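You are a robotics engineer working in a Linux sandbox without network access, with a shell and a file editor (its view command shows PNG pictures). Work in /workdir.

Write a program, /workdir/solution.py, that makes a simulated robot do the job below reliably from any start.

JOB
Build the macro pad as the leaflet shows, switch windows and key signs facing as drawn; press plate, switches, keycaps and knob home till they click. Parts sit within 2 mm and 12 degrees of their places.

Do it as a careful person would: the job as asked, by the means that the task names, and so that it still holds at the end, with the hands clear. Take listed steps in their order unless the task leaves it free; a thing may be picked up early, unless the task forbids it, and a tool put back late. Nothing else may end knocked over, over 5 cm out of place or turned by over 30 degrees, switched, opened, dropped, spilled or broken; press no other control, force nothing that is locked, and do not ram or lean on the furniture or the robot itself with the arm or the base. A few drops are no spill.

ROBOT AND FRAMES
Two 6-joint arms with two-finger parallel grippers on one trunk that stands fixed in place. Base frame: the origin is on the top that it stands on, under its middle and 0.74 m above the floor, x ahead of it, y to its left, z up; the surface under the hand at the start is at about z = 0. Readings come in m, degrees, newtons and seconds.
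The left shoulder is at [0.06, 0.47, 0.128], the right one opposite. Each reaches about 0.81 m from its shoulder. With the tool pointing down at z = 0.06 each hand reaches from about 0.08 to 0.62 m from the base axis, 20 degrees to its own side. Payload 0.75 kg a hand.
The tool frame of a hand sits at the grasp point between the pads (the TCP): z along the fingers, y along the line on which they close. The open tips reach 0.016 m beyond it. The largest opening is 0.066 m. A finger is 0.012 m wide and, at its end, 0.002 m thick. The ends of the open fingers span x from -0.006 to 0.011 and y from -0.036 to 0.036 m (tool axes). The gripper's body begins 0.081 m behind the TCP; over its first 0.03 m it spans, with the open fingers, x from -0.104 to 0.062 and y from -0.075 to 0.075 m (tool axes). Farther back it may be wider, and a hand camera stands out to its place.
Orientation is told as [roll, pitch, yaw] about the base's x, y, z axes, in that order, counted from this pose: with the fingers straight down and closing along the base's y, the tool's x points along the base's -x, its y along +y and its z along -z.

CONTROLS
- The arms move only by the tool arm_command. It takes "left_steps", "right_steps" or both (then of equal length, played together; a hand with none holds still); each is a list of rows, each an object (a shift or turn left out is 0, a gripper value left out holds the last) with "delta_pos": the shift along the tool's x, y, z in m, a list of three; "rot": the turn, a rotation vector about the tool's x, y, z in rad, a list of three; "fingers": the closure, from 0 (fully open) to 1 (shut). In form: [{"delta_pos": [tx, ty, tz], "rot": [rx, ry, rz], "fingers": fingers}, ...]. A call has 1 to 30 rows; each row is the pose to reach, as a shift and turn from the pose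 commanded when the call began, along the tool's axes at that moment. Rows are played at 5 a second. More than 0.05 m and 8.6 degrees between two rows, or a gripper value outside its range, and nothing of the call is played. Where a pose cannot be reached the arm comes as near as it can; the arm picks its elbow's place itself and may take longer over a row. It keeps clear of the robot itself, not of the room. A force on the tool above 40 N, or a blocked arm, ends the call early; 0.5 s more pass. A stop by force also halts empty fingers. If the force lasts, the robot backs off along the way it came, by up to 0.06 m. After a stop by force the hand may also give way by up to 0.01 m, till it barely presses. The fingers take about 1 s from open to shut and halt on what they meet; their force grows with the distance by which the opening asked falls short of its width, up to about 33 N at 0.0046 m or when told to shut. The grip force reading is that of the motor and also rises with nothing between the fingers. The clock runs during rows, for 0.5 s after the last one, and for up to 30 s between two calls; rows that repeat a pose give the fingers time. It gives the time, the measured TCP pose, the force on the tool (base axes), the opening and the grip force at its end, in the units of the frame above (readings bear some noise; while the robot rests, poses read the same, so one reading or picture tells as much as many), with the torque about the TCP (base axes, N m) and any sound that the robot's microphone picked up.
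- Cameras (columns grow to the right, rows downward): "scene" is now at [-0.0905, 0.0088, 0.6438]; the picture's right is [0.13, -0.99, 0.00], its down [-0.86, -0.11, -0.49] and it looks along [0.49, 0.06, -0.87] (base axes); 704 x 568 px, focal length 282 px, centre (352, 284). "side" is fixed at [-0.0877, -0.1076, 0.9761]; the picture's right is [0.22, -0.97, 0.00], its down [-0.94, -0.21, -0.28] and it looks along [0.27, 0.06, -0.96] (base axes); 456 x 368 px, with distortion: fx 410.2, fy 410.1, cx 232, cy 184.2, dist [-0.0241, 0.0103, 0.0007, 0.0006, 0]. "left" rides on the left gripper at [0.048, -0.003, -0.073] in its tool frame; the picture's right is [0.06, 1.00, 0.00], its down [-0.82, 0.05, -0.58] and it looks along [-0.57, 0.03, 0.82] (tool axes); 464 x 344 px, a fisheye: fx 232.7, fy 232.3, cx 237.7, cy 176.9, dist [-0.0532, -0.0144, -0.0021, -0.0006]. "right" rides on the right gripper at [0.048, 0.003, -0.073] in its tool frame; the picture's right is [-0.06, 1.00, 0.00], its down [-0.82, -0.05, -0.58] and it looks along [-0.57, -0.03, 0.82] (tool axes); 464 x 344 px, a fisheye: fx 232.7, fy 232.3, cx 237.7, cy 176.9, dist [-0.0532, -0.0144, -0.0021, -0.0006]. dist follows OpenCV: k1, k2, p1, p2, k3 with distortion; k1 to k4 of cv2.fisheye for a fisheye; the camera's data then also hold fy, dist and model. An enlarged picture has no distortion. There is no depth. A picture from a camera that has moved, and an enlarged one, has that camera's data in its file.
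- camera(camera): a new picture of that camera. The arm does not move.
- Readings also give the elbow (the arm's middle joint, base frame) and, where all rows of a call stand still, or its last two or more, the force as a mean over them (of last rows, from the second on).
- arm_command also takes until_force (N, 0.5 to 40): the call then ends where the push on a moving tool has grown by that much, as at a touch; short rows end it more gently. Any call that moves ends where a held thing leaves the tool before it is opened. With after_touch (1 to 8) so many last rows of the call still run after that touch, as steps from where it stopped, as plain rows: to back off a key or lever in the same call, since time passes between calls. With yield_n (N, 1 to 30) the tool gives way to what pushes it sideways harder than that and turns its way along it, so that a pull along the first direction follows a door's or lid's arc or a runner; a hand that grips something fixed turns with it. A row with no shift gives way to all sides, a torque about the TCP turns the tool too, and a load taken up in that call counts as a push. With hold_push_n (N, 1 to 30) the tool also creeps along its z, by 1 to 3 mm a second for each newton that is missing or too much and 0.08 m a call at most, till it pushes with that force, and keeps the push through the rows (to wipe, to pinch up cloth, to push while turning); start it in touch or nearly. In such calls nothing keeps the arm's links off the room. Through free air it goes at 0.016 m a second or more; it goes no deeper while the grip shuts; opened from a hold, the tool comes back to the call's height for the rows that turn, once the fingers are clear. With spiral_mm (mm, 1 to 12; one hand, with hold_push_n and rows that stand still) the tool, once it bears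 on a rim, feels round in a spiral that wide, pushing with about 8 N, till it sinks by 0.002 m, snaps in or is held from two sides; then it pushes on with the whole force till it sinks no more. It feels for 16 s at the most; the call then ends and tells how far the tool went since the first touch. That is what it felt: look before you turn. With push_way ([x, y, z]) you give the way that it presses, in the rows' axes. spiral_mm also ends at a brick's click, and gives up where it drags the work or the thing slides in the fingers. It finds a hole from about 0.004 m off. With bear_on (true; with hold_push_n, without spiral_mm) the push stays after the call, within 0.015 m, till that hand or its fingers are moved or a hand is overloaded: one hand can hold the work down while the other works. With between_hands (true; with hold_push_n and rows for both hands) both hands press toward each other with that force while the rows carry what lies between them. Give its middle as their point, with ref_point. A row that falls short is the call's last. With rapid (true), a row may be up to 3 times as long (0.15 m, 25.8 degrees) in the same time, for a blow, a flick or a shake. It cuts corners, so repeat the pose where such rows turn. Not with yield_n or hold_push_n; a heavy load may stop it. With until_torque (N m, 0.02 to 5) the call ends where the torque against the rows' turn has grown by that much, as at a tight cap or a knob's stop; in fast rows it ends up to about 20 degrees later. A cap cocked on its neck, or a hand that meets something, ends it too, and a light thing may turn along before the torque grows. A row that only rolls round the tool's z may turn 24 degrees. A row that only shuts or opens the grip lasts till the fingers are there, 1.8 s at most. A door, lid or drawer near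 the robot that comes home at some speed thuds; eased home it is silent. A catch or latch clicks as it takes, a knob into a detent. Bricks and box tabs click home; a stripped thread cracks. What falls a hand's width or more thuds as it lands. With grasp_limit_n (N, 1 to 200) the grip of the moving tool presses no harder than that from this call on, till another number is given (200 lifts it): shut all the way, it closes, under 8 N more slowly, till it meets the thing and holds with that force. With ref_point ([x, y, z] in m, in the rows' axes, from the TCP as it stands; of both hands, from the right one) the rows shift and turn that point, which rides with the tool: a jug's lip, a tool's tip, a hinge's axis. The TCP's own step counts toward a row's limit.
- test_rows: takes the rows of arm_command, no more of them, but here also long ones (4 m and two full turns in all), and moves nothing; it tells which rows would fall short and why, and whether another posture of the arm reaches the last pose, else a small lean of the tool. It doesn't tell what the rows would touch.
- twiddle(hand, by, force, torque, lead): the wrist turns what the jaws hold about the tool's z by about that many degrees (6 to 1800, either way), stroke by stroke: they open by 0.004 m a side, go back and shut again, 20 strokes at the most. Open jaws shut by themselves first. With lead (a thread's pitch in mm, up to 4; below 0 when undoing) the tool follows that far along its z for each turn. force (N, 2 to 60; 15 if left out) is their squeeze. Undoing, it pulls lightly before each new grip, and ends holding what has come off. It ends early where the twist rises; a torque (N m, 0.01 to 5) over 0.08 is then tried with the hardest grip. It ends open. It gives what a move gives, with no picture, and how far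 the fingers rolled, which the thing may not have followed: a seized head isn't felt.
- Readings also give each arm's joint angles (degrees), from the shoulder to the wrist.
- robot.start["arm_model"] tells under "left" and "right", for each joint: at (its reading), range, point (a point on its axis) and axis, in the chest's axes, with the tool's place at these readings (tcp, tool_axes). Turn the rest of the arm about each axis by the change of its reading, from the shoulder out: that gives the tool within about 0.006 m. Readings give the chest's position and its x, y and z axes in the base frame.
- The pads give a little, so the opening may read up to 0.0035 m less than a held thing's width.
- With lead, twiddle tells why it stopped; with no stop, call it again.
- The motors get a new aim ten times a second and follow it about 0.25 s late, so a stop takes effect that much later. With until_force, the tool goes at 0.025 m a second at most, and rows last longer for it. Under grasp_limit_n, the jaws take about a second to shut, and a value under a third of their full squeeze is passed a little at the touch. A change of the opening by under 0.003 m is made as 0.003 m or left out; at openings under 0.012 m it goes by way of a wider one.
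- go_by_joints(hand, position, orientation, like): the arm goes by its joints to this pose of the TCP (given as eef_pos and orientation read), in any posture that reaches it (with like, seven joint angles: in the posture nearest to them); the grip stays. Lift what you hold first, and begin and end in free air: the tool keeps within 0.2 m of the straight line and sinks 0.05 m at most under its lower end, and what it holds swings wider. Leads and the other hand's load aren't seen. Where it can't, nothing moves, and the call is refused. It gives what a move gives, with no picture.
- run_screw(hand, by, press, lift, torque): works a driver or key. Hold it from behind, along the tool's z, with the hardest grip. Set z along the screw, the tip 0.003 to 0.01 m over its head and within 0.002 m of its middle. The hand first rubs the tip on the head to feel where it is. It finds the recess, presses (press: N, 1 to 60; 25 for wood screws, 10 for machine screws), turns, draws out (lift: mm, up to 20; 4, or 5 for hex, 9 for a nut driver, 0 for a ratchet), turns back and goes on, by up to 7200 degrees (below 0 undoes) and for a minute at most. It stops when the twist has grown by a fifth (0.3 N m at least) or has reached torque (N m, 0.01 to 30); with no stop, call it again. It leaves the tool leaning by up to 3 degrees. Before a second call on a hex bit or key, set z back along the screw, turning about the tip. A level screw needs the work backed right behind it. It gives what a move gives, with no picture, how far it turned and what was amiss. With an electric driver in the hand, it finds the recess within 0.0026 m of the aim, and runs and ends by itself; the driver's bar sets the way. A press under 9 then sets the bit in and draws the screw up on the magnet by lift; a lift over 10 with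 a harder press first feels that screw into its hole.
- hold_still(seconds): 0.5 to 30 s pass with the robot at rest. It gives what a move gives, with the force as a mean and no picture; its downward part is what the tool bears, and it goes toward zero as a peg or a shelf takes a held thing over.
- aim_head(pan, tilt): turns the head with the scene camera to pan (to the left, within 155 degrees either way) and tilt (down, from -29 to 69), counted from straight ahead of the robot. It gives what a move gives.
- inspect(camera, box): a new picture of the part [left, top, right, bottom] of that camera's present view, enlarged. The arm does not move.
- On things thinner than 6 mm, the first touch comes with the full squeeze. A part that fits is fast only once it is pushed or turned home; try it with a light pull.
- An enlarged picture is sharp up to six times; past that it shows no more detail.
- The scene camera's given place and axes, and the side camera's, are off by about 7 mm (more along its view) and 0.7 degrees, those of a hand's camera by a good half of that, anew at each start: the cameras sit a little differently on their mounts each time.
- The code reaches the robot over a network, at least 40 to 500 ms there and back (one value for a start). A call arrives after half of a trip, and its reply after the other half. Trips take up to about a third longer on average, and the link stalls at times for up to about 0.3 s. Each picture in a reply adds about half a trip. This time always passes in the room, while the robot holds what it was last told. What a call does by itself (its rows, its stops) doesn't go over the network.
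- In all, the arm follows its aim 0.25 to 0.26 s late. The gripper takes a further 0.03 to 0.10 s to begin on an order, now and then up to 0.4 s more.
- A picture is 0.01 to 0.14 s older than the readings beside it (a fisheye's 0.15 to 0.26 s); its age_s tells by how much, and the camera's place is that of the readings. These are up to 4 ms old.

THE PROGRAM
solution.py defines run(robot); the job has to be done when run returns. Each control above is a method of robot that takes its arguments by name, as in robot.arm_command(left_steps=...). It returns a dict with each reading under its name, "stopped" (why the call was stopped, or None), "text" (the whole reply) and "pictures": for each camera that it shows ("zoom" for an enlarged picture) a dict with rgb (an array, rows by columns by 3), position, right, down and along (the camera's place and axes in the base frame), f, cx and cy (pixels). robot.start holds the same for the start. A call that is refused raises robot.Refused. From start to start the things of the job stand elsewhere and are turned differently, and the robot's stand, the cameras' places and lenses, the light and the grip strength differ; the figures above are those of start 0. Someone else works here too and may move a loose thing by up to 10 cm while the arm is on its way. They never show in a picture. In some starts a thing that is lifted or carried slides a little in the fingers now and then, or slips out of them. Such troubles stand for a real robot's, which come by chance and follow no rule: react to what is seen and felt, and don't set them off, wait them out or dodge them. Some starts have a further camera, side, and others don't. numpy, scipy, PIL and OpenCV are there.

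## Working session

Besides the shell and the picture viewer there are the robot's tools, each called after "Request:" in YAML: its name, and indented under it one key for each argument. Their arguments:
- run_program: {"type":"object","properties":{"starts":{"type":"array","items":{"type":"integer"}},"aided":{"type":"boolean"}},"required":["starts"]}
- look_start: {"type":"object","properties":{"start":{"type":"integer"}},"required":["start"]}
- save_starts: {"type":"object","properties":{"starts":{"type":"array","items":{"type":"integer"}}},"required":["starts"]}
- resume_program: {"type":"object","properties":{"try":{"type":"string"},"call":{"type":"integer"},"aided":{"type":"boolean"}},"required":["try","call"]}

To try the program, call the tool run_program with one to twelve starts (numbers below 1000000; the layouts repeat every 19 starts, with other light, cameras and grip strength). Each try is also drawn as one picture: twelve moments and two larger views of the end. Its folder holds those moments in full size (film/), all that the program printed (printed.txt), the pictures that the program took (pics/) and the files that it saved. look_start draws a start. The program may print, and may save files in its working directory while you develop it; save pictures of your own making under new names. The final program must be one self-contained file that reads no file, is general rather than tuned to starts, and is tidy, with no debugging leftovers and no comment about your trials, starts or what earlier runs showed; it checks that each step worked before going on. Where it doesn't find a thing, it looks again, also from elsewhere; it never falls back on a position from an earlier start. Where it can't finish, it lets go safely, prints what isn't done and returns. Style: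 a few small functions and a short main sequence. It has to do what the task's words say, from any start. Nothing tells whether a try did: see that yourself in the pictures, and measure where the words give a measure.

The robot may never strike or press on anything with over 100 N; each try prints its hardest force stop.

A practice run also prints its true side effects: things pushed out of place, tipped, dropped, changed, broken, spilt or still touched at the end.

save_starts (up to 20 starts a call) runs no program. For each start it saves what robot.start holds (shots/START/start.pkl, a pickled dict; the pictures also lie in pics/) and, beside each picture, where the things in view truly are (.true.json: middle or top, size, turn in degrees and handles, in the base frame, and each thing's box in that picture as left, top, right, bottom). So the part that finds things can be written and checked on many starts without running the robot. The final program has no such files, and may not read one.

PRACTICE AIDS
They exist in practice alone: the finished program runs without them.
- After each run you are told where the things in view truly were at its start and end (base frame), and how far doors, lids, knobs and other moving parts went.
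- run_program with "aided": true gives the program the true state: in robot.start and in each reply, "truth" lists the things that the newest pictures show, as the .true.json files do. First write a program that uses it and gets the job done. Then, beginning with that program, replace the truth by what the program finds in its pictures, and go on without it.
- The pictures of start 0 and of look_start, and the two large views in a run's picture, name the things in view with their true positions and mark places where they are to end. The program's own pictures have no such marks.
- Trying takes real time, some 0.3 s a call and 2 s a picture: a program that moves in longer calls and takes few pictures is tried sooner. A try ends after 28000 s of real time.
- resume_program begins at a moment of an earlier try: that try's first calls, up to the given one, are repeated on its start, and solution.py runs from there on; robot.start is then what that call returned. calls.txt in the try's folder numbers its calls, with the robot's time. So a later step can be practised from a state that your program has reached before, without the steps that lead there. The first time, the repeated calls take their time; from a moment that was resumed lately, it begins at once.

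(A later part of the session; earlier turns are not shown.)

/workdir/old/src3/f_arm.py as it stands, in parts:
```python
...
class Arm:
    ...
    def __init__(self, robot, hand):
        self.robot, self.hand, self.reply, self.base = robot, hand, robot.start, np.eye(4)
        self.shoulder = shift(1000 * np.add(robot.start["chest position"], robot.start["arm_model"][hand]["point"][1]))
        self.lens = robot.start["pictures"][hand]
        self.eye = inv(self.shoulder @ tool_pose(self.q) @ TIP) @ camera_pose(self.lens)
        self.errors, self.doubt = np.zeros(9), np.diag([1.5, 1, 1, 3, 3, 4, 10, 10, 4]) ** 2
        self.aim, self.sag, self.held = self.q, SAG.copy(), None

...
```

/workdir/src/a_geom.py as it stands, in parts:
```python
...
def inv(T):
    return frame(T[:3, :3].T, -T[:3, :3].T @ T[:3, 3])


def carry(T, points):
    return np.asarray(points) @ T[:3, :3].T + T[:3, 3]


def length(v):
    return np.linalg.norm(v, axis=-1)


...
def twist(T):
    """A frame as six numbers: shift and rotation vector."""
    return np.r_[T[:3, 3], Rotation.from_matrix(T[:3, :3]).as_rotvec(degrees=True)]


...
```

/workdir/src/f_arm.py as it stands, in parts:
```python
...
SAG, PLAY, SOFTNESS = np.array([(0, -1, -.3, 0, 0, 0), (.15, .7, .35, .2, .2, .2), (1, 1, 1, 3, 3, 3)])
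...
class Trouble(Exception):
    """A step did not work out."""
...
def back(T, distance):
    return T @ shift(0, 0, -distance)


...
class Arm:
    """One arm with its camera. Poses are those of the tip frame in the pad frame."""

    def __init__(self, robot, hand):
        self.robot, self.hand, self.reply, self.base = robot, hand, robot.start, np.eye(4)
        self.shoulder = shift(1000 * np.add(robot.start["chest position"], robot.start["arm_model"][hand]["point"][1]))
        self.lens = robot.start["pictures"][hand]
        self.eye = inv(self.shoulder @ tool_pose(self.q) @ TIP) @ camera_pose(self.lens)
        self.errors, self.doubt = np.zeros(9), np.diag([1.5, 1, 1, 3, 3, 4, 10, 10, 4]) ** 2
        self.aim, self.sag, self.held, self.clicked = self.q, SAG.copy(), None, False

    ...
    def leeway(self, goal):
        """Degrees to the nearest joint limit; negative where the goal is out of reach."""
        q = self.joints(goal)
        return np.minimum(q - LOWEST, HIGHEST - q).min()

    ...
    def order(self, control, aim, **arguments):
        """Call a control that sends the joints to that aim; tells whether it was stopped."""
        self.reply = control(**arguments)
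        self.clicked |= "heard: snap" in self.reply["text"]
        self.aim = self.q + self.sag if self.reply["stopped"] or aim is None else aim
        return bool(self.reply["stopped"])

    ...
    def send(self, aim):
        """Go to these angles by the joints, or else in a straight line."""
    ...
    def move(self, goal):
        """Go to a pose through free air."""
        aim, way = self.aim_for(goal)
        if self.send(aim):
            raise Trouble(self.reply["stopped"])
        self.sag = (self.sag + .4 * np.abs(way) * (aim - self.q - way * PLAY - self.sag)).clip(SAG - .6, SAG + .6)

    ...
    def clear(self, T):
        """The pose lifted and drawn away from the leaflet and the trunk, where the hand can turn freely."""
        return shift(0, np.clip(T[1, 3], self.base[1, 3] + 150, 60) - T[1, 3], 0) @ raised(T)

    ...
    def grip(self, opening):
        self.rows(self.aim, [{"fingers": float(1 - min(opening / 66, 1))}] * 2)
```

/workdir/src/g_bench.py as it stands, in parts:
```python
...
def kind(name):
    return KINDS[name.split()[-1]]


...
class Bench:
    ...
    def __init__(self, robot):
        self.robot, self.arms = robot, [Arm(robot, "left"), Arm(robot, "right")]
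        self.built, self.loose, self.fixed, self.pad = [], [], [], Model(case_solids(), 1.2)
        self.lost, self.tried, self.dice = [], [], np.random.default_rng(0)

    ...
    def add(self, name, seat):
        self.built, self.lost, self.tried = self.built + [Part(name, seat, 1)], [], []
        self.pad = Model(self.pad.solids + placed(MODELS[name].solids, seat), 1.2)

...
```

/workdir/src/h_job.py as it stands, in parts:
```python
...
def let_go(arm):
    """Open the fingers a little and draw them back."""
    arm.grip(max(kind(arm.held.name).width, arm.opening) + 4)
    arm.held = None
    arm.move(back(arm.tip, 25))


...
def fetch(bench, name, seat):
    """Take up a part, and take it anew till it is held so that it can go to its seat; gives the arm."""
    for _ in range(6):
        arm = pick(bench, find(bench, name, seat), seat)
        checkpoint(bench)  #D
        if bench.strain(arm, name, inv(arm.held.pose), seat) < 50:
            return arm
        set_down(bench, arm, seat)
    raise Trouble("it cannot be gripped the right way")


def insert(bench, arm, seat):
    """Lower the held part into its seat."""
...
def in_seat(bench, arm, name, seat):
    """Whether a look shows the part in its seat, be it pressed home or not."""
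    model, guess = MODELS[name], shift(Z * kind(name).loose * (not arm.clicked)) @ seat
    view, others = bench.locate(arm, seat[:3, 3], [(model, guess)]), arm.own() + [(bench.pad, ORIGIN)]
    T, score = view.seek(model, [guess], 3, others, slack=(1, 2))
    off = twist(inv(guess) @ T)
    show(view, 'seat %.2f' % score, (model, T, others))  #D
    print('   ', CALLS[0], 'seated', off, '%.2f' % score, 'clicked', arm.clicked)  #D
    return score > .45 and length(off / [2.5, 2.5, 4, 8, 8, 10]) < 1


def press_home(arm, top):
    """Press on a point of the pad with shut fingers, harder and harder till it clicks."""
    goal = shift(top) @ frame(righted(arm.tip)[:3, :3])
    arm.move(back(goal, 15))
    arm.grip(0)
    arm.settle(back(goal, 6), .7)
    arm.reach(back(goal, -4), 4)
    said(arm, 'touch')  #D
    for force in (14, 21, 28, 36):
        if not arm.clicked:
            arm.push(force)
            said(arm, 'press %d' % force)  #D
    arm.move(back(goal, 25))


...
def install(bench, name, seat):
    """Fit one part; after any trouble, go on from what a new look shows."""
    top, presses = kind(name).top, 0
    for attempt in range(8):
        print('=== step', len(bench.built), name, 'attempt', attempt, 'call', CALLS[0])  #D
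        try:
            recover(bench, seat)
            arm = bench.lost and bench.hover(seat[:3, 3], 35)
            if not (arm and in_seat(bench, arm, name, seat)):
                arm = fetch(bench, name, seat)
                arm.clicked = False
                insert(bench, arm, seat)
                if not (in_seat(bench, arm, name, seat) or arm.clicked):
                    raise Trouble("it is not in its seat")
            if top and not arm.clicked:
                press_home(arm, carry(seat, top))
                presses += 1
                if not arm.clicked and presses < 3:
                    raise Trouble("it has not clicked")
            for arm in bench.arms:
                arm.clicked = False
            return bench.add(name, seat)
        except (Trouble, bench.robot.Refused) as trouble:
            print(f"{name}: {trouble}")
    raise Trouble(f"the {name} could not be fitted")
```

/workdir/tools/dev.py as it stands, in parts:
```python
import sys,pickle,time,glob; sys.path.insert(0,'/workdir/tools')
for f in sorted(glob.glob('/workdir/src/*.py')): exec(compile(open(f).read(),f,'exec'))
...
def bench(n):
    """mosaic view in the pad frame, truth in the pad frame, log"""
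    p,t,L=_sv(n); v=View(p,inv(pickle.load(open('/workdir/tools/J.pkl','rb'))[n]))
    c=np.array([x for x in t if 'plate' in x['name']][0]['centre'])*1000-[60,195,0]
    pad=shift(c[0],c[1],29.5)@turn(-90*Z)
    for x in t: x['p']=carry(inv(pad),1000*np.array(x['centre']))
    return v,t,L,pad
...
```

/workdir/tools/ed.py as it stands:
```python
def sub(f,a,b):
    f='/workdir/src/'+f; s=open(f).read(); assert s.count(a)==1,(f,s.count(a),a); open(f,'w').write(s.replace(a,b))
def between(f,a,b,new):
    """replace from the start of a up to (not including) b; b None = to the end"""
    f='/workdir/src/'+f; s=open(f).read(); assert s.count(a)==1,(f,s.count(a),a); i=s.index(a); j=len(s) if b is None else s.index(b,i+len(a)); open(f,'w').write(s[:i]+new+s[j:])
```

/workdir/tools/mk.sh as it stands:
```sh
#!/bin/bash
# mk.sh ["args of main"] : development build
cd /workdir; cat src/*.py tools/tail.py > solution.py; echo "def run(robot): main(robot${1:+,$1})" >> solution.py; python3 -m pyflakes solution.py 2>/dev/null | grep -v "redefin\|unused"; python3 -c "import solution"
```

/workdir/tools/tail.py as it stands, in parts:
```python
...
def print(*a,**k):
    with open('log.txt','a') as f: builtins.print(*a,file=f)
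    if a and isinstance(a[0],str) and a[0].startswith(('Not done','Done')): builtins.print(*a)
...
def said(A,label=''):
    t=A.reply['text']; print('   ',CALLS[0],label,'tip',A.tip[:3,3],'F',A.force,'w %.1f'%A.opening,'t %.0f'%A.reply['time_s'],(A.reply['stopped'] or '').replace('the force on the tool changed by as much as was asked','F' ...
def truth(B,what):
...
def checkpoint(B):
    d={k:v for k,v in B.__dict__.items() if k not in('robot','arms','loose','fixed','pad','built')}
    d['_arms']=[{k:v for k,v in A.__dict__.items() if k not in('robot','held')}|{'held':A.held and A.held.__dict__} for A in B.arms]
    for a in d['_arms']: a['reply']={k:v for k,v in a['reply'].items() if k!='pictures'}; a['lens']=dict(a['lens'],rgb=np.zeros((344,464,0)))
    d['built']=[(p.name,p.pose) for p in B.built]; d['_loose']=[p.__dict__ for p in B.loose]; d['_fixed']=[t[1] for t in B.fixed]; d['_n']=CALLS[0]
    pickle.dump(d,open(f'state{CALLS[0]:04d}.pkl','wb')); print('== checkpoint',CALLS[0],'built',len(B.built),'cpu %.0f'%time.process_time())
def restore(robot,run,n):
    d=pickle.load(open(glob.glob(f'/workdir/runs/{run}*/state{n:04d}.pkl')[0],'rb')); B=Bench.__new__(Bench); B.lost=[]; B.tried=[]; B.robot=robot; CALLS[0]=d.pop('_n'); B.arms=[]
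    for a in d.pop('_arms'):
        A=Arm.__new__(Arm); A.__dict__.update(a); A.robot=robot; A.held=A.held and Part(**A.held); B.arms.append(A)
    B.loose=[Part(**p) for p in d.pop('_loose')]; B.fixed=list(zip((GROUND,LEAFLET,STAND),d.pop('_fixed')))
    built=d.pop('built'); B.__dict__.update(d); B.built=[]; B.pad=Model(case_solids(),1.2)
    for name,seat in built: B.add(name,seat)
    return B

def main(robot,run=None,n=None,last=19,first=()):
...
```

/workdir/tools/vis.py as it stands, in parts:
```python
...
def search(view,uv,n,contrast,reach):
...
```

```bash
cd /workdir; cut -c1-150 runs/029_start1/log.txt
```

```text
      settled 3 [ 0.11  0.07 -0.65  0.02  0.15  0.15]
    264 touch tip [-61.12  -9.82  15.95] F [ 0.8 -2.1  4.1] w 0.0 t 406 stopped in row 3 (left hand): F; the commanded pos stops so far: 1, the hardes
    265 press 14 tip [-61.49 -10.18  15.8 ] F [ 2.  -3.6 16.6] w 0.0 t 409  stops so far: 1, the hardest at 40 N
    266 press 21 tip [-61.96 -10.58  15.56] F [ 3.9 -3.6 24.1] w 0.0 t 412  stops so far: 1, the hardest at 40 N
    267 press 28 tip [-62.1  -10.59  15.45] F [ 2.  -2.2 35.7] w 0.0 t 414  stops so far: 1, the hardest at 40 N
   STOP 268 arm_command stopped in row 4 (left hand): the force on the tool passed its limit at 42 N (the readings are from after the stop); the comma
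    268 press 36 tip [-62.15 -10.97  16.12] F [-0.9  1.5  2.9] w 0.4 t 416 stopped in row 4 (left hand): the force on the too stops so far: 2, the har
      settled 1 [ 0.04  0.13 -0.03 -0.07 -0.07  0.06]
    275 touch tip [-61.39  -8.57  15.85] F [ 0.7 -1.8  0.7] w 0.0 t 424 stopped in row 3 (left hand): F; the commanded pos stops so far: 2, the hardes
    276 press 14 tip [-62.49  -9.05  15.7 ] F [ 3.3 -3.5 16. ] w 0.0 t 427  stops so far: 2, the hardest at 42 N
    277 press 21 tip [-62.5   -9.27  15.59] F [ 2.3 -2.2 25.4] w 0.0 t 430  stops so far: 2, the hardest at 42 N
    278 press 28 tip [-62.49  -9.19  15.58] F [ 0.8 -2.2 35.3] w 0.0 t 432  stops so far: 2, the hardest at 42 N
   STOP 279 arm_command stopped in row 5 (left hand): the force on the tool passed its limit at 43 N (the readings are from after the stop); the comma
    279 press 36 tip [-62.13  -9.1   15.99] F [-0.3  1.6  3.2] w 0.0 t 434 stopped in row 5 (left hand): the force on the too stops so far: 3, the har
      settled 1 [ 0.2   0.26  0.75  0.08 -0.07 -0.05]
    287 touch tip [-9.3  10.05 -0.93] F [-1.3  1.7 -0.2] w 0.0 t 444 stopped in row 3 (left hand): F; the commanded pos stops so far: 3, the hardest a
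    288 press 14 tip [-9.35 10.15 -0.97] F [ 1.9 -2.2 15.8] w 0.0 t 447  stops so far: 3, the hardest at 43 N
    289 press 21 tip [-9.44 10.19 -0.8 ] F [ 0.1 -1.7 25.4] w 0.0 t 449  stops so far: 3, the hardest at 43 N
    290 press 28 tip [-9.46 10.17 -0.73] F [ 2.  -2.4 35. ] w 0.0 t 452  stops so far: 3, the hardest at 43 N
   STOP 291 arm_command stopped in row 4 (left hand): the force on the tool passed its limit at 42 N (the readings are from after the stop); the comma
    291 press 36 tip [-9.7  10.11 -0.44] F [-0.6  2.1  1. ] w 0.0 t 454 stopped in row 4 (left hand): the force on the too stops so far: 4, the hardes
```

```bash
cd /workdir; cat > /tmp/e.py <<'E'
import sys; sys.path.insert(0,'/workdir/tools')
from ed import *
f='f_arm.py'
sub(f,'''    def __init__(self, robot, hand):
        self.robot, self.hand, self.reply, self.base = robot, hand, robot.start, np.eye(4)''','''    def __init__(self, robot, hand, clicks):
        self.robot, self.hand, self.clicks, self.reply, self.base = robot, hand, clicks, robot.start, np.eye(4)''')
sub(f,'self.aim, self.sag, self.held, self.clicked = self.q, SAG.copy(), None, False','self.aim, self.sag, self.held = self.q, SAG.copy(), None')
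sub(f,'''        self.clicked |= "heard: snap" in self.reply["text"]
''','''        self.clicks += [line for line in self.reply["text"].splitlines() if "heard" in line and "snap" in line]
''')
f='g_bench.py'
sub(f,'''        self.robot, self.arms = robot, [Arm(robot, "left"), Arm(robot, "right")]
''','''        self.robot, self.clicks = robot, []
        self.arms = [Arm(robot, hand, self.clicks) for hand in ("left", "right")]
''')
f='h_job.py'
sub(f,'''    """Open the fingers a little and draw them back."""
''','''    """Ease off, open the fingers a little and draw them back."""
    arm.send(arm.aim)
''')
sub(f,'(not arm.clicked)) @ seat','(not bench.clicks)) @ seat')
sub(f,'''    off = twist(inv(guess) @ T)
''','''    off = length(carry(T, model.corners) - carry(guess, model.corners)).max()
''')
sub(f,"'seated', off, '%.2f' % score, 'clicked', arm.clicked)","'seated', twist(inv(guess) @ T), 'off %.1f' % off, '%.2f' % score, 'clicks', len(bench.clicks))")
sub(f,'return score > .45 and length(off / [2.5, 2.5, 4, 8, 8, 10]) < 1','return score > .45 and off < 4.5')
sub(f,'''    arm.move(back(goal, 15))
    arm.grip(0)''','''    if arm.leeway(goal) < 8:
        raise Trouble("it is too far off for this hand to press")
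    arm.move(back(goal, 15))
    arm.grip(0)''')
sub(f,'''        if not arm.clicked:
            arm.push''','''        if not arm.clicks:
            arm.push''')
sub(f,'''                arm.clicked = False
                insert''','''                bench.clicks.clear()
                insert''')
sub(f,'or arm.clicked)','or bench.clicks)')
sub(f,'if top and not arm.clicked','if top and not bench.clicks')
sub(f,'''                if not arm.clicked and presses < 3:
                    raise Trouble("it has not clicked")
            for arm in bench.arms:
                arm.clicked = False
''','''                if not bench.clicks and presses < 3:
                    raise Trouble("it has not clicked")
                if not bench.clicks:
                    print(f"Not done for sure: the {name} is in its seat, but no click was heard")
''')
sub(f,'''    top, presses = kind(name).top, 0
''','''    top, presses = kind(name).top, 0
    bench.clicks.clear()
''')
s=open('/workdir/tools/tail.py').read()
s=s.replace("    built=d.pop('built'); B.__dict__.update(d);","    built=d.pop('built'); B.clicks=[]; B.__dict__.update(d); lost,tried=B.lost,B.tried\n    for A in B.arms: A.clicks=B.clicks\n   ")
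s=s.replace("    for name,seat in built: B.add(name,seat)\n","    for name,seat in built: B.add(name,seat)\n    B.lost,B.tried=lost,tried\n")
s=s.replace("'head','stopped')","'head','stopped','stops')")
s=s.replace("        checkpoint(bench)","")
open('/workdir/tools/tail.py','w').write(s)
sub(f,"        checkpoint(bench)  #D\n","")
E
python3 /tmp/e.py; cat > tools/sum.py <<'E'
import sys,glob,re,numpy as np
from collections import defaultdict
S=defaultdict(list)
for d in sorted(glob.glob('/workdir/runs/%03d_*'%int(sys.argv[1]))):
    try: L=open(d+'/log.txt').read().split('\n')
    except OSError: print(d,'no log'); continue
    ev=[]; step=0; name=''; n=defaultdict(int); heard=False
    for l in L:
        w=l.split()
        if l.startswith('=== step'): step=int(w[2]); name=l.split('attempt')[0].split()[-1]; call=w[-1]; name='white' if 'white' in l else name
        elif re.match(r'^(\w+ )?(board|plate|switch|cap|knob): ',l): ev.append(f'{step}:{l.split(": ",1)[1][:60]}@{last}')
        elif w and w[0] in('STOP','REFUSED') and 'sank and bears' not in l: ev.append(f'{step}:{w[0]}@{w[1]} '+re.sub(r'.*hand\): ','',l)[:50].strip())
        elif w and w[0]=='HEARD':
            if 'snap' not in l: ev.append(f'{step}:{" ".join(w[2:])}@{w[1]}')
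            else: heard=True
        elif l.startswith('survey'): n['survey']+=1
        elif len(w)>2 and w[0].isdigit():
            last=w[0]
            if heard: S['click '+name].append(w[1]+(w[2] if w[1]=='press' else '')); heard=False
            if w[1] in('set','spiral','blocked'): n[w[1]]+=1
            if w[2]=='scan': n['scan']+=1
            m=re.search(r'\] (?:off (\S+) )?(-?\d\.\d\d)',l)
            if w[1] in('held','again','pad','seated') and m:
                S[w[1]+' '+name].append(float(m[2]))
                if m[1]: S['off '+name].append(float(m[1]))
        elif w and w[0]=='settled': S['settle'].append(int(w[1]))
    print(d.split('start')[1],[l for l in L if l.startswith(('Done','Not done'))] or 'CRASH step %d'%step,dict(n))
    for e in ev[:int(sys.argv[2]) if len(sys.argv)>2 else 8]: print('     ',e)
    if len(ev)>8: print('      ...',len(ev))
if len(sys.argv)>3: sys.exit()
for k in sorted(S):
    v=S[k]
    if isinstance(v[0],str): print(k,{x:v.count(x) for x in sorted(set(v))})
    else: print(k,len(v),np.percentile(v,[0,5,50,95,100]).round(2))
E
tools/mk.sh; python3 tools/sum.py 27
```

```text
1 ['Done 7 calls 487 cpu 45'] {'scan': 7, 'spiral': 1, 'set': 2}
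      3:STOP@241 the force on the tool passed its limit at 40 N (th
      3:it has not clicked@242
      6:it is not where it was seen@405
again cap 4 [0.28 0.3  0.56 0.89 0.92]
again knob 1 [0.61 0.61 0.61 0.61 0.61]
again switch 1 [0.46 0.46 0.46 0.46 0.46]
again white 1 [0.59 0.59 0.59 0.59 0.59]
click cap {'press12': 1}
click knob {'press20': 1}
click switch {'spiral': 1}
click white {'press20': 1}
held cap 4 [0.58 0.59 0.71 0.83 0.84]
held knob 2 [0.57 0.57 0.58 0.6  0.6 ]
held switch 2 [0.78 0.78 0.8  0.82 0.82]
held white 2 [0.41 0.41 0.44 0.47 0.47]
pad cap 2 [0.56 0.56 0.57 0.59 0.59]
pad knob 2 [0.66 0.66 0.66 0.67 0.67]
pad switch 2 [0.63 0.63 0.64 0.65 0.65]
pad white 3 [0.63 0.63 0.65 0.7  0.7 ]
seated cap 1 [0.78 0.78 0.78 0.78 0.78]
seated knob 1 [0.74 0.74 0.74 0.74 0.74]
seated switch 1 [0.68 0.68 0.68 0.68 0.68]
seated white 2 [0.78 0.78 0.79 0.8  0.8 ]
settle 16 [ 1.    1.    1.5   7.75 10.  ]
```

Request:
run_program:
  starts: [19,20,21,22,23,24,25,26,27,28,29,30]

```text
start 19: the program did not end by itself; ended at 7 s after 12 calls; force stops 0; side effects: none; picture: runs/030_start19/film.png
truly, at the start (base frame, m): green circuit board middle [0.156, 0.258, 0.023], turned 112.0 degrees; brass switch plate middle [0.3, 0.195, 0.018], turned -90.0 degrees; red pad switch middle [0.388, 0.081, 0.007], turned 179.0 degrees; red pad switch middle [0.304, -0.082, 0.019], turned -60.0 degrees; red pad switch middle [0.329, -0.151, 0.018], turned -150.0 degrees; red pad switch middle [0.386, -0.21, 0.008], turned 122.0 degrees; blue pad switch middle [0.362, -0.088, 0.019], turned 176.0 degrees; blue pad switch middle [0.28, -0.199, 0.018], turned 88.0 degrees; blue pad switch middle [0.362, -0.201, 0.019], turned -164.0 degrees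; blue pad switch middle [0.299, -0.26, 0.021], turned -90.0 degrees; white pad keycap middle [0.226, -0.226, 0.016], turned -61.0 degrees; green pad keycap middle [0.074, -0.126, 0.006], turned -41.0 degrees; teal pad keycap middle [0.235, -0.331, 0.006], turned -178.0 degrees; purple pad keycap middle [0.106, -0.231, 0.006], turned -118.0 degrees; red pad keycap middle [0.199, -0.332, 0.006], turned -97.0 degrees; yellow pad keycap middle [0.118, -0.025, 0.006], turned -68.0 degrees
truly, at the end (base frame, m): green circuit board middle [0.156, 0.258, 0.023], turned 112.0 degrees; brass switch plate middle [0.3, 0.195, 0.018], turned -90.0 degrees; red pad switch middle [0.388, 0.081, 0.007], turned 179.0 degrees; red pad switch middle [0.304, -0.082, 0.019], turned -60.0 degrees; red pad switch middle [0.329, -0.151, 0.018], turned -150.0 degrees; red pad switch middle [0.386, -0.21, 0.008], turned 122.0 degrees; blue pad switch middle [0.362, -0.088, 0.019], turned 176.0 degrees; blue pad switch middle [0.28, -0.199, 0.018], turned 88.0 degrees; blue pad switch middle [0.362, -0.201, 0.019], turned -164.0 degrees; blue pad switch middle [0.299, -0.26, 0.021], turned -90.0 degrees; white pad keycap middle [0.226, -0.226, 0.016], turned -61.0 degrees; green pad keycap middle [0.074, -0.126, 0.006], turned -41.0 degrees; teal pad keycap middle [0.235, -0.331, 0.006], turned -178.0 degrees; purple pad keycap middle [0.106, -0.231, 0.006], turned -118.0 degrees; red pad keycap middle [0.199, -0.332, 0.006], turned -97.0 degrees; yellow pad keycap middle [0.118, -0.025, 0.006], turned -68.0 degrees

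start 20: the program ran to its end; ended at 485 s after 267 calls; force stops 0; side effects: none; picture: runs/030_start20/film.png
truly, at the start (base frame, m): green circuit board middle [0.178, 0.251, 0.02], turned -161.0 degrees; brass switch plate middle [0.35, 0.245, 0.018], turned -90.0 degrees; red pad switch middle [0.361, 0.052, 0.019], turned -53.0 degrees; red pad switch middle [0.434, 0.133, 0.009], turned -47.0 degrees; red pad switch middle [0.41, -0.068, 0.019], turned -98.0 degrees; red pad switch middle [0.405, -0.308, 0.008], turned 7.0 degrees; blue pad switch middle [0.41, -0.105, 0.019], turned 162.0 degrees; blue pad switch middle [0.334, -0.063, 0.019], turned 62.0 degrees; blue pad switch middle [0.378, -0.043, 0.019], turned 152.0 degrees; blue pad switch middle [0.321, -0.172, 0.017], turned -10.0 degrees; white pad keycap middle [0.222, 0.097, 0.016], turned -90.0 degrees; green pad keycap middle [0.17, -0.143, 0.006], turned -78.0 degrees; teal pad keycap middle [0.162, -0.286, 0.006], turned -145.0 degrees; purple pad keycap middle [0.122, -0.094, 0.006], turned -178.0 degrees; red pad keycap middle [0.301, -0.298, 0.006], turned -131.0 degrees; yellow pad keycap middle [0.21, -0.19, 0.016], turned -159.0 degrees
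truly, at the end (base frame, m): green circuit board middle [0.113, 0.284, 0.011], turned -177.0 degrees; brass switch plate middle [0.35, 0.245, 0.018], turned -90.0 degrees; red pad switch middle [0.361, 0.052, 0.019], turned -53.0 degrees; red pad switch middle [0.434, 0.133, 0.009], turned -47.0 degrees; red pad switch middle [0.41, -0.068, 0.019], turned -98.0 degrees; red pad switch middle [0.405, -0.308, 0.008], turned 7.0 degrees; blue pad switch middle [0.41, -0.105, 0.019], turned 162.0 degrees; blue pad switch middle [0.334, -0.063, 0.019], turned 62.0 degrees; blue pad switch middle [0.378, -0.043, 0.019], turned 152.0 degrees; blue pad switch middle [0.321, -0.172, 0.017], turned -10.0 degrees; white pad keycap middle [0.222, 0.097, 0.016], turned -90.0 degrees; green pad keycap middle [0.17, -0.143, 0.006], turned -78.0 degrees; teal pad keycap middle [0.162, -0.286, 0.006], turned -145.0 degrees; purple pad keycap middle [0.122, -0.094, 0.006], turned -178.0 degrees; red pad keycap middle [0.301, -0.298, 0.006], turned -131.0 degrees; yellow pad keycap middle [0.21, -0.19, 0.016], turned -159.0 degrees
Not done 0 the board could not be fitted

start 21: the program ran to its end; ended at 267 s after 151 calls; force stops 0; side effects: mp plate is still touched; picture: runs/030_start21/film.png
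truly, at the start (base frame, m): green circuit board middle [0.178, 0.259, 0.021], turned -19.0 degrees; brass switch plate middle [0.3, 0.245, 0.018], turned -90.0 degrees; red pad switch middle [0.38, -0.129, 0.007], turned 3.0 degrees; red pad switch middle [0.385, 0.094, 0.009], turned -67.0 degrees; red pad switch middle [0.315, -0.131, 0.019], turned -15.0 degrees; red pad switch middle [0.289, -0.263, 0.008], turned -4.0 degrees; blue pad switch middle [0.343, 0.142, 0.019], turned 77.0 degrees; blue pad switch middle [0.387, -0.145, 0.008], turned 93.0 degrees; blue pad switch middle [0.356, 0.053, 0.019], turned 79.0 degrees; blue pad switch middle [0.417, -0.205, 0.007], turned 45.0 degrees; white pad keycap middle [0.042, -0.083, 0.006], turned -83.0 degrees; green pad keycap middle [0.143, -0.143, 0.016], turned 158.0 degrees; teal pad keycap middle [0.22, -0.294, 0.006], turned 84.0 degrees; purple pad keycap middle [0.179, 0.022, 0.016], turned -100.0 degrees; red pad keycap middle [0.108, -0.239, 0.006], turned -170.0 degrees; yellow pad keycap middle [0.063, -0.143, 0.006], turned 59.0 degrees
truly, at the end (base frame, m): green circuit board middle [0.24, 0.05, 0.033], turned -90.0 degrees; brass switch plate middle [0.238, 0.051, 0.076], turned -90.0 degrees; red pad switch middle [0.38, -0.129, 0.007], turned 3.0 degrees; red pad switch middle [0.385, 0.094, 0.009], turned -67.0 degrees; red pad switch middle [0.315, -0.131, 0.019], turned -15.0 degrees; red pad switch middle [0.289, -0.263, 0.008], turned -4.0 degrees; blue pad switch middle [0.343, 0.142, 0.019], turned 77.0 degrees; blue pad switch middle [0.387, -0.145, 0.008], turned 93.0 degrees; blue pad switch middle [0.356, 0.053, 0.019], turned 79.0 degrees; blue pad switch middle [0.417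, -0.205, 0.007], turned 45.0 degrees; white pad keycap middle [0.042, -0.083, 0.006], turned -83.0 degrees; green pad keycap middle [0.143, -0.143, 0.016], turned 158.0 degrees; teal pad keycap middle [0.22, -0.294, 0.006], turned 84.0 degrees; purple pad keycap middle [0.179, 0.022, 0.016], turned -100.0 degrees; red pad keycap middle [0.108, -0.239, 0.006], turned -170.0 degrees; yellow pad keycap middle [0.063, -0.143, 0.006], turned 59.0 degrees
Not done 1 the plate could not be fitted

start 22: the program ran to its end; ended at 630 s after 405 calls; force stops 0; side effects: none; picture: runs/030_start22/film.png
truly, at the start (base frame, m): green circuit board middle [0.145, 0.184, 0.021], turned -174.0 degrees; brass switch plate middle [0.3, 0.195, 0.018], turned -90.0 degrees; red pad switch middle [0.383, 0.008, 0.009], turned 61.0 degrees; red pad switch middle [0.364, -0.111, 0.019], turned -164.0 degrees; red pad switch middle [0.417, -0.157, 0.008], turned 151.0 degrees; red pad switch middle [0.38, -0.292, 0.009], turned 179.0 degrees; blue pad switch middle [0.316, -0.13, 0.019], turned -90.0 degrees; blue pad switch middle [0.331, 0.036, 0.019], turned 50.0 degrees; blue pad switch middle [0.316, -0.039, 0.019], turned 141.0 degrees; blue pad switch middle [0.268, -0.235, 0.019], turned 2.0 degrees; white pad keycap middle [0.145, -0.162, 0.016], turned -19.0 degrees; green pad keycap middle [0.225, -0.185, 0.016], turned -153.0 degrees; teal pad keycap middle [0.107, -0.267, 0.006], turned -90.0 degrees; purple pad keycap middle [0.109, -0.115, 0.006], turned -135.0 degrees; red pad keycap middle [0.224, -0.258, 0.016], turned 144.0 degrees; yellow pad keycap middle [-0.005, -0.074, 0.006], turned 40.0 degrees
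truly, at the end (base frame, m): green circuit board middle [0.04, 0.26, 0.011], turned 83.0 degrees; brass switch plate middle [0.3, 0.195, 0.018], turned -90.0 degrees; red pad switch middle [0.383, 0.008, 0.009], turned 61.0 degrees; red pad switch middle [0.364, -0.111, 0.019], turned -164.0 degrees; red pad switch middle [0.417, -0.157, 0.008], turned 151.0 degrees; red pad switch middle [0.38, -0.292, 0.009], turned 179.0 degrees; blue pad switch middle [0.316, -0.13, 0.019], turned -90.0 degrees; blue pad switch middle [0.331, 0.036, 0.019], turned 50.0 degrees; blue pad switch middle [0.316, -0.039, 0.019], turned 141.0 degrees; blue pad switch middle [0.268, -0.235, 0.019], turned 2.0 degrees; white pad keycap middle [0.145, -0.162, 0.016], turned -19.0 degrees; green pad keycap middle [0.225, -0.185, 0.016], turned -153.0 degrees; teal pad keycap middle [0.107, -0.267, 0.006], turned -90.0 degrees; purple pad keycap middle [0.109, -0.115, 0.006], turned -135.0 degrees; red pad keycap middle [0.224, -0.258, 0.016], turned 144.0 degrees; yellow pad keycap middle [-0.005, -0.074, 0.006], turned 40.0 degrees
Not done 0 the board could not be fitted

start 23: the program did not end by itself; ended at 11 s after 12 calls; force stops 0; side effects: none; picture: runs/030_start23/film.png
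truly, at the start (base frame, m): green circuit board middle [0.184, 0.246, 0.021], turned 13.0 degrees; brass switch plate middle [0.35, 0.295, 0.018], turned -90.0 degrees; red pad switch middle [0.374, 0.008, 0.019], turned -147.0 degrees; red pad switch middle [0.323, -0.04, 0.018], turned 109.0 degrees; red pad switch middle [0.367, 0.139, 0.019], turned 57.0 degrees; red pad switch middle [0.374, -0.151, 0.017], turned 99.0 degrees; blue pad switch middle [0.437, 0.021, 0.009], turned -147.0 degrees; blue pad switch middle [0.436, -0.047, 0.008], turned 156.0 degrees; blue pad switch middle [0.454, -0.05, 0.007], turned -22.0 degrees; blue pad switch middle [0.367, -0.127, 0.017], turned 92.0 degrees; white pad keycap middle [0.161, -0.132, 0.006], turned -170.0 degrees; green pad keycap middle [0.241, -0.119, 0.016], turned 98.0 degrees; teal pad keycap middle [0.291, -0.176, 0.016], turned 41.0 degrees; purple pad keycap middle [0.291, -0.137, 0.016], turned 143.0 degrees; red pad keycap middle [0.199, -0.238, 0.006], turned 160.0 degrees; yellow pad keycap middle [0.129, 0.028, 0.006], turned -89.0 degrees
truly, at the end (base frame, m): green circuit board middle [0.184, 0.246, 0.021], turned 13.0 degrees; brass switch plate middle [0.35, 0.295, 0.018], turned -90.0 degrees; red pad switch middle [0.374, 0.008, 0.019], turned -147.0 degrees; red pad switch middle [0.323, -0.04, 0.018], turned 109.0 degrees; red pad switch middle [0.367, 0.139, 0.019], turned 57.0 degrees; red pad switch middle [0.374, -0.151, 0.017], turned 99.0 degrees; blue pad switch middle [0.437, 0.021, 0.009], turned -147.0 degrees; blue pad switch middle [0.436, -0.047, 0.008], turned 156.0 degrees; blue pad switch middle [0.454, -0.05, 0.007], turned -22.0 degrees; blue pad switch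 middle [0.367, -0.127, 0.017], turned 92.0 degrees; white pad keycap middle [0.161, -0.132, 0.006], turned -170.0 degrees; green pad keycap middle [0.241, -0.119, 0.016], turned 98.0 degrees; teal pad keycap middle [0.291, -0.176, 0.016], turned 41.0 degrees; purple pad keycap middle [0.291, -0.137, 0.016], turned 143.0 degrees; red pad keycap middle [0.199, -0.238, 0.006], turned 160.0 degrees; yellow pad keycap middle [0.129, 0.028, 0.006], turned -89.0 degrees

start 24: the program did not end by itself; ended at 12 s after 12 calls; force stops 0; side effects: none; picture: runs/030_start24/film.png
truly, at the start (base frame, m): green circuit board middle [0.159, 0.21, 0.016], turned -76.0 degrees; brass switch plate middle [0.35, 0.195, 0.018], turned -90.0 degrees; red pad switch middle [0.412, -0.053, 0.019], turned -25.0 degrees; red pad switch middle [0.374, -0.061, 0.019], turned -97.0 degrees; red pad switch middle [0.377, 0.091, 0.019], turned 64.0 degrees; red pad switch middle [0.323, -0.141, 0.019], turned -54.0 degrees; blue pad switch middle [0.437, -0.114, 0.008], turned -18.0 degrees; blue pad switch middle [0.361, -0.093, 0.019], turned -107.0 degrees; blue pad switch middle [0.434, 0.096, 0.007], turned -128.0 degrees; blue pad switch middle [0.335, -0.226, 0.018], turned -122.0 degrees; white pad keycap middle [0.212, -0.102, 0.016], turned -57.0 degrees; green pad keycap middle [0.181, -0.185, 0.01], turned 1.0 degrees; teal pad keycap middle [0.235, -0.348, 0.006], turned 19.0 degrees; purple pad keycap middle [0.054, -0.112, 0.006], turned 95.0 degrees; red pad keycap middle [0.143, -0.277, 0.006], turned -35.0 degrees; yellow pad keycap middle [0.202, 0.009, 0.016], turned 81.0 degrees
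truly, at the end (base frame, m): green circuit board middle [0.159, 0.21, 0.016], turned -76.0 degrees; brass switch plate middle [0.35, 0.195, 0.018], turned -90.0 degrees; red pad switch middle [0.412, -0.053, 0.019], turned -25.0 degrees; red pad switch middle [0.374, -0.061, 0.019], turned -97.0 degrees; red pad switch middle [0.377, 0.091, 0.019], turned 64.0 degrees; red pad switch middle [0.323, -0.141, 0.019], turned -54.0 degrees; blue pad switch middle [0.437, -0.114, 0.008], turned -18.0 degrees; blue pad switch middle [0.361, -0.093, 0.019], turned -107.0 degrees; blue pad switch middle [0.434, 0.096, 0.007], turned -128.0 degrees; blue pad switch middle [0.335, -0.226, 0.018], turned -122.0 degrees; white pad keycap middle [0.212, -0.102, 0.016], turned -57.0 degrees; green pad keycap middle [0.181, -0.185, 0.01], turned 1.0 degrees; teal pad keycap middle [0.235, -0.348, 0.006], turned 19.0 degrees; purple pad keycap middle [0.054, -0.112, 0.006], turned 95.0 degrees; red pad keycap middle [0.143, -0.277, 0.006], turned -35.0 degrees; yellow pad keycap middle [0.202, 0.009, 0.016], turned 81.0 degrees

start 25: the program crashed; ended at 41 s after 13 calls; force stops 0; side effects: none; picture: runs/030_start25/film.png
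truly, at the start (base frame, m): green circuit board middle [0.257, 0.332, 0.028], turned 22.0 degrees; brass switch plate middle [0.35, 0.295, 0.018], turned -90.0 degrees; red pad switch middle [0.329, -0.03, 0.019], turned -108.0 degrees; red pad switch middle [0.431, 0.114, 0.008], turned -82.0 degrees; red pad switch middle [0.393, -0.116, 0.021], turned -90.0 degrees; red pad switch middle [0.456, -0.144, 0.008], turned -113.0 degrees; blue pad switch middle [0.356, 0.032, 0.019], turned 47.0 degrees; blue pad switch middle [0.349, -0.072, 0.021], turned -90.0 degrees; blue pad switch middle [0.396, -0.003, 0.019], turned -72.0 degrees; blue pad switch middle [0.305, -0.111, 0.019], turned 123.0 degrees; white pad keycap middle [0.115, -0.141, 0.006], turned 136.0 degrees; green pad keycap middle [0.24, -0.061, 0.016], turned -1.0 degrees; teal pad keycap middle [0.172, -0.221, 0.006], turned 174.0 degrees; purple pad keycap middle [0.212, 0.048, 0.016], turned -92.0 degrees; red pad keycap middle [0.267, -0.219, 0.006], turned 180.0 degrees; yellow pad keycap middle [0.209, 0.17, 0.016], turned 6.0 degrees
truly, at the end (base frame, m): green circuit board middle [0.257, 0.332, 0.028], turned 22.0 degrees; brass switch plate middle [0.35, 0.295, 0.018], turned -90.0 degrees; red pad switch middle [0.329, -0.03, 0.019], turned -108.0 degrees; red pad switch middle [0.431, 0.114, 0.008], turned -82.0 degrees; red pad switch middle [0.393, -0.116, 0.021], turned -90.0 degrees; red pad switch middle [0.456, -0.144, 0.008], turned -113.0 degrees; blue pad switch middle [0.356, 0.032, 0.019], turned 47.0 degrees; blue pad switch middle [0.349, -0.072, 0.021], turned -90.0 degrees; blue pad switch middle [0.396, -0.003, 0.019], turned -72.0 degrees; blue pad switch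 middle [0.305, -0.111, 0.019], turned 123.0 degrees; white pad keycap middle [0.115, -0.141, 0.006], turned 136.0 degrees; green pad keycap middle [0.24, -0.061, 0.016], turned -1.0 degrees; teal pad keycap middle [0.172, -0.221, 0.006], turned 174.0 degrees; purple pad keycap middle [0.212, 0.048, 0.016], turned -92.0 degrees; red pad keycap middle [0.267, -0.219, 0.006], turned 180.0 degrees; yellow pad keycap middle [0.209, 0.17, 0.016], turned 6.0 degrees
Traceback (most recent call last):
  File "solution.py", line 1279, in run
    def run(robot): main(robot)
                    ~~~~^^^^^^^
  File "solution.py", line 1273, in main
    for A in B.arms[::-1]: B.calibrate(A)
                           ~~~~~~~~~~~^^^
  File "solution.py", line 860, in calibrate
    arm.find_fingers()
    ~~~~~~~~~~~~~~~~^^
  File "solution.py", line 686, in find_fingers
    raise Trouble("the fingers are not seen")
<run_path>.Trouble: the fingers are not seen

start 26: the program ran to its end; ended at 2793 s after 1592 calls; force stops 0; side effects: none; picture: runs/030_start26/film.png
truly, at the start (base frame, m): green circuit board middle [0.205, 0.258, 0.023], turned -33.0 degrees; brass switch plate middle [0.35, 0.245, 0.018], turned -90.0 degrees; red pad switch middle [0.348, -0.019, 0.019], turned 140.0 degrees; red pad switch middle [0.43, -0.122, 0.008], turned 39.0 degrees; red pad switch middle [0.373, 0.079, 0.019], turned -134.0 degrees; red pad switch middle [0.399, -0.276, 0.008], turned -91.0 degrees; blue pad switch middle [0.382, -0.124, 0.018], turned 93.0 degrees; blue pad switch middle [0.433, -0.159, 0.009], turned 28.0 degrees; blue pad switch middle [0.401, -0.035, 0.019], turned -164.0 degrees; blue pad switch middle [0.299, -0.283, 0.008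], turned -168.0 degrees; white pad keycap middle [0.052, -0.119, 0.006], turned 24.0 degrees; green pad keycap middle [0.204, -0.156, 0.016], turned -8.0 degrees; teal pad keycap middle [0.194, -0.328, 0.006], turned 47.0 degrees; purple pad keycap middle [0.209, 0.127, 0.016], turned 4.0 degrees; red pad keycap middle [0.244, -0.221, 0.016], turned 162.0 degrees; yellow pad keycap middle [0.198, 0.084, 0.016], turned 79.0 degrees
truly, at the end (base frame, m): green circuit board middle [0.289, 0.051, 0.033], turned -90.0 degrees; brass switch plate middle [0.289, 0.05, 0.028], turned -90.0 degrees; red pad switch middle [0.28, 0.093, 0.03], turned -90.0 degrees; red pad switch middle [0.28, 0.055, 0.03], turned -90.0 degrees; red pad switch middle [0.28, 0.112, 0.03], turned -90.0 degrees; red pad switch middle [0.28, 0.074, 0.03], turned -90.0 degrees; blue pad switch middle [0.299, 0.007, 0.03], turned -90.0 degrees; blue pad switch middle [0.28, 0.026, 0.03], turned -90.0 degrees; blue pad switch middle [0.28, -0.012, 0.03], turned -89.0 degrees; blue pad switch middle [0.28, 0.007, 0.03], turned -90.0 degrees; white pad keycap middle [0.28, 0.112, 0.041], turned -91.0 degrees; green pad keycap middle [0.28, 0.093, 0.041], turned -90.0 degrees; teal pad keycap middle [0.28, 0.074, 0.041], turned -89.0 degrees; purple pad keycap middle [0.28, 0.055, 0.041], turned -90.0 degrees; red pad keycap middle [0.28, 0.026, 0.041], turned -90.0 degrees; yellow pad keycap middle [0.28, 0.007, 0.041], turned -90.0 degrees
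Done 19 calls 1592 cpu 641

start 27: the program ran to its end; ended at 2579 s after 1720 calls; force stops 0; side effects: none; picture: runs/030_start27/film.png
truly, at the start (base frame, m): green circuit board middle [0.243, 0.217, 0.026], turned 29.0 degrees; brass switch plate middle [0.35, 0.245, 0.018], turned -90.0 degrees; red pad switch middle [0.453, -0.116, 0.007], turned -128.0 degrees; red pad switch middle [0.418, 0.048, 0.019], turned -23.0 degrees; red pad switch middle [0.35, 0.048, 0.019], turned 174.0 degrees; red pad switch middle [0.366, -0.206, 0.018], turned -164.0 degrees; blue pad switch middle [0.453, 0.111, 0.007], turned -132.0 degrees; blue pad switch middle [0.411, -0.019, 0.019], turned -23.0 degrees; blue pad switch middle [0.387, -0.05, 0.018], turned -163.0 degrees; blue pad switch middle [0.311, -0.179, 0.019], turned 173.0 degrees; white pad keycap middle [0.212, 0.11, 0.016], turned -37.0 degrees; green pad keycap middle [0.107, -0.014, 0.006], turned -34.0 degrees; teal pad keycap middle [0.26, -0.238, 0.016], turned 178.0 degrees; purple pad keycap middle [0.132, -0.083, 0.006], turned 83.0 degrees; red pad keycap middle [0.086, -0.204, 0.006], turned 153.0 degrees; yellow pad keycap middle [0.159, 0.036, 0.006], turned -7.0 degrees
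truly, at the end (base frame, m): green circuit board middle [0.29, 0.05, 0.033], turned -90.0 degrees; brass switch plate middle [0.29, 0.05, 0.028], turned -90.0 degrees; red pad switch middle [0.28, 0.054, 0.03], turned -90.0 degrees; red pad switch middle [0.28, 0.112, 0.03], turned -90.0 degrees; red pad switch middle [0.28, 0.093, 0.03], turned -90.0 degrees; red pad switch middle [0.28, 0.073, 0.03], turned -90.0 degrees; blue pad switch middle [0.3, 0.007, 0.03], turned -90.0 degrees; blue pad switch middle [0.281, 0.026, 0.03], turned -90.0 degrees; blue pad switch middle [0.281, -0.012, 0.03], turned -90.0 degrees; blue pad switch middle [0.281, 0.007, 0.03], turned -89.0 degrees; white pad keycap middle [0.28, 0.112, 0.041], turned -89.0 degrees; green pad keycap middle [0.28, 0.093, 0.041], turned -90.0 degrees; teal pad keycap middle [0.28, 0.073, 0.041], turned -89.0 degrees; purple pad keycap middle [0.28, 0.054, 0.041], turned -89.0 degrees; red pad keycap middle [0.281, 0.026, 0.041], turned -90.0 degrees; yellow pad keycap middle [0.281, 0.007, 0.041], turned -90.0 degrees
Done 19 calls 1720 cpu 466

start 28: the program ran to its end; ended at 352 s after 196 calls; force stops 0; side effects: mp plate is still touched; picture: runs/030_start28/film.png
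truly, at the start (base frame, m): green circuit board middle [0.205, -0.003, 0.021], turned -94.0 degrees; brass switch plate middle [0.35, 0.245, 0.018], turned -90.0 degrees; red pad switch middle [0.456, -0.071, 0.007], turned 84.0 degrees; red pad switch middle [0.328, -0.071, 0.018], turned 85.0 degrees; red pad switch middle [0.437, 0.0, 0.009], turned 175.0 degrees; red pad switch middle [0.418, -0.227, 0.019], turned -10.0 degrees; blue pad switch middle [0.432, 0.213, 0.009], turned 122.0 degrees; blue pad switch middle [0.344, -0.03, 0.019], turned 147.0 degrees; blue pad switch middle [0.415, 0.054, 0.019], turned 72.0 degrees; blue pad switch middle [0.306, -0.061, 0.019], turned -173.0 degrees; white pad keycap middle [0.138, -0.077, 0.006], turned 79.0 degrees; green pad keycap middle [0.232, -0.12, 0.016], turned 36.0 degrees; teal pad keycap middle [0.237, -0.21, 0.016], turned 0.0 degrees; purple pad keycap middle [0.261, -0.081, 0.016], turned -177.0 degrees; red pad keycap middle [0.249, -0.251, 0.01], turned -177.0 degrees; yellow pad keycap middle [0.191, -0.103, 0.016], turned 147.0 degrees
truly, at the end (base frame, m): green circuit board middle [0.29, 0.05, 0.033], turned -90.0 degrees; brass switch plate middle [0.289, 0.054, 0.078], turned -89.0 degrees; red pad switch middle [0.456, -0.071, 0.007], turned 84.0 degrees; red pad switch middle [0.328, -0.071, 0.018], turned 85.0 degrees; red pad switch middle [0.437, 0.0, 0.009], turned 175.0 degrees; red pad switch middle [0.418, -0.227, 0.019], turned -10.0 degrees; blue pad switch middle [0.432, 0.213, 0.009], turned 122.0 degrees; blue pad switch middle [0.344, -0.03, 0.019], turned 147.0 degrees; blue pad switch middle [0.415, 0.054, 0.019], turned 72.0 degrees; blue pad switch middle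 [0.306, -0.061, 0.019], turned -173.0 degrees; white pad keycap middle [0.138, -0.077, 0.006], turned 79.0 degrees; green pad keycap middle [0.232, -0.12, 0.016], turned 36.0 degrees; teal pad keycap middle [0.237, -0.21, 0.016], turned 0.0 degrees; purple pad keycap middle [0.261, -0.081, 0.016], turned -177.0 degrees; red pad keycap middle [0.249, -0.251, 0.01], turned -177.0 degrees; yellow pad keycap middle [0.191, -0.103, 0.016], turned 147.0 degrees
Not done 1 the plate could not be fitted

start 29: the program ran to its end; ended at 651 s after 318 calls; force stops 0; side effects: none; picture: runs/030_start29/film.png
truly, at the start (base frame, m): green circuit board middle [0.157, 0.252, 0.021], turned -144.0 degrees; brass switch plate middle [0.3, 0.195, 0.018], turned -90.0 degrees; red pad switch middle [0.347, 0.061, 0.019], turned 79.0 degrees; red pad switch middle [0.309, -0.019, 0.019], turned -131.0 degrees; red pad switch middle [0.386, -0.216, 0.009], turned 150.0 degrees; red pad switch middle [0.392, -0.286, 0.008], turned -4.0 degrees; blue pad switch middle [0.307, -0.073, 0.019], turned 91.0 degrees; blue pad switch middle [0.313, -0.135, 0.019], turned -130.0 degrees; blue pad switch middle [0.34, -0.094, 0.019], turned -9.0 degrees; blue pad switch middle [0.272, -0.336, 0.008], turned -95.0 degrees; white pad keycap middle [0.104, -0.178, 0.006], turned 50.0 degrees; green pad keycap middle [0.093, -0.066, 0.006], turned 123.0 degrees; teal pad keycap middle [0.066, -0.284, 0.006], turned -177.0 degrees; purple pad keycap middle [0.155, 0.019, 0.016], turned -171.0 degrees; red pad keycap middle [0.187, -0.289, 0.016], turned 121.0 degrees; yellow pad keycap middle [0.212, -0.229, 0.016], turned -42.0 degrees
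truly, at the end (base frame, m): green circuit board middle [0.157, 0.252, 0.021], turned -144.0 degrees; brass switch plate middle [0.3, 0.195, 0.018], turned -90.0 degrees; red pad switch middle [0.347, 0.061, 0.019], turned 79.0 degrees; red pad switch middle [0.309, -0.019, 0.019], turned -131.0 degrees; red pad switch middle [0.386, -0.216, 0.009], turned 150.0 degrees; red pad switch middle [0.392, -0.286, 0.008], turned -4.0 degrees; blue pad switch middle [0.307, -0.073, 0.019], turned 91.0 degrees; blue pad switch middle [0.313, -0.135, 0.019], turned -130.0 degrees; blue pad switch middle [0.34, -0.094, 0.019], turned -9.0 degrees; blue pad switch middle [0.272, -0.336, 0.008], turned -95.0 degrees; white pad keycap middle [0.104, -0.178, 0.006], turned 50.0 degrees; green pad keycap middle [0.093, -0.066, 0.006], turned 123.0 degrees; teal pad keycap middle [0.066, -0.284, 0.006], turned -177.0 degrees; purple pad keycap middle [0.155, 0.019, 0.016], turned -171.0 degrees; red pad keycap middle [0.187, -0.289, 0.016], turned 121.0 degrees; yellow pad keycap middle [0.212, -0.229, 0.016], turned -42.0 degrees
Not done 0 the board could not be fitted

start 30: the program ran to its end; ended at 2911 s after 1559 calls; force stops 1, the hardest at 41 N; side effects: none; picture: runs/030_start30/film.png
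truly, at the start (base frame, m): green circuit board middle [0.218, 0.224, 0.027], turned 119.0 degrees; brass switch plate middle [0.3, 0.195, 0.018], turned -90.0 degrees; red pad switch middle [0.31, 0.018, 0.019], turned 130.0 degrees; red pad switch middle [0.369, -0.162, 0.019], turned 176.0 degrees; red pad switch middle [0.359, 0.024, 0.019], turned 92.0 degrees; red pad switch middle [0.266, -0.254, 0.019], turned -49.0 degrees; blue pad switch middle [0.384, 0.162, 0.009], turned -58.0 degrees; blue pad switch middle [0.314, -0.095, 0.019], turned 124.0 degrees; blue pad switch middle [0.278, -0.158, 0.018], turned -120.0 degrees; blue pad switch middle [0.255, -0.194, 0.019], turned -146.0 degrees; white pad keycap middle [-0.001, -0.12, 0.006], turned -38.0 degrees; green pad keycap middle [0.057, -0.067, 0.006], turned -106.0 degrees; teal pad keycap middle [0.248, -0.314, 0.006], turned -153.0 degrees; purple pad keycap middle [0.114, 0.045, 0.006], turned -29.0 degrees; red pad keycap middle [0.191, -0.257, 0.016], turned -174.0 degrees; yellow pad keycap middle [0.147, 0.07, 0.016], turned -150.0 degrees
truly, at the end (base frame, m): green circuit board middle [0.239, 0.0, 0.033], turned -90.0 degrees; brass switch plate middle [0.239, -0.001, 0.028], turned -90.0 degrees; red pad switch middle [0.23, 0.061, 0.03], turned -90.0 degrees; red pad switch middle [0.23, 0.023, 0.03], turned -89.0 degrees; red pad switch middle [0.23, 0.004, 0.03], turned -90.0 degrees; red pad switch middle [0.23, 0.042, 0.03], turned -90.0 degrees; blue pad switch middle [0.23, -0.043, 0.03], turned -90.0 degrees; blue pad switch middle [0.23, -0.063, 0.03], turned -90.0 degrees; blue pad switch middle [0.249, -0.043, 0.03], turned -90.0 degrees; blue pad switch middle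 [0.23, -0.024, 0.03], turned -90.0 degrees; white pad keycap middle [0.23, 0.061, 0.041], turned -89.0 degrees; green pad keycap middle [0.23, 0.042, 0.041], turned -90.0 degrees; teal pad keycap middle [0.23, 0.023, 0.041], turned -90.0 degrees; purple pad keycap middle [0.23, 0.004, 0.041], turned -89.0 degrees; red pad keycap middle [0.23, -0.024, 0.041], turned -90.0 degrees; yellow pad keycap middle [0.23, -0.043, 0.041], turned -90.0 degrees
Done 19 calls 1559 cpu 910
```

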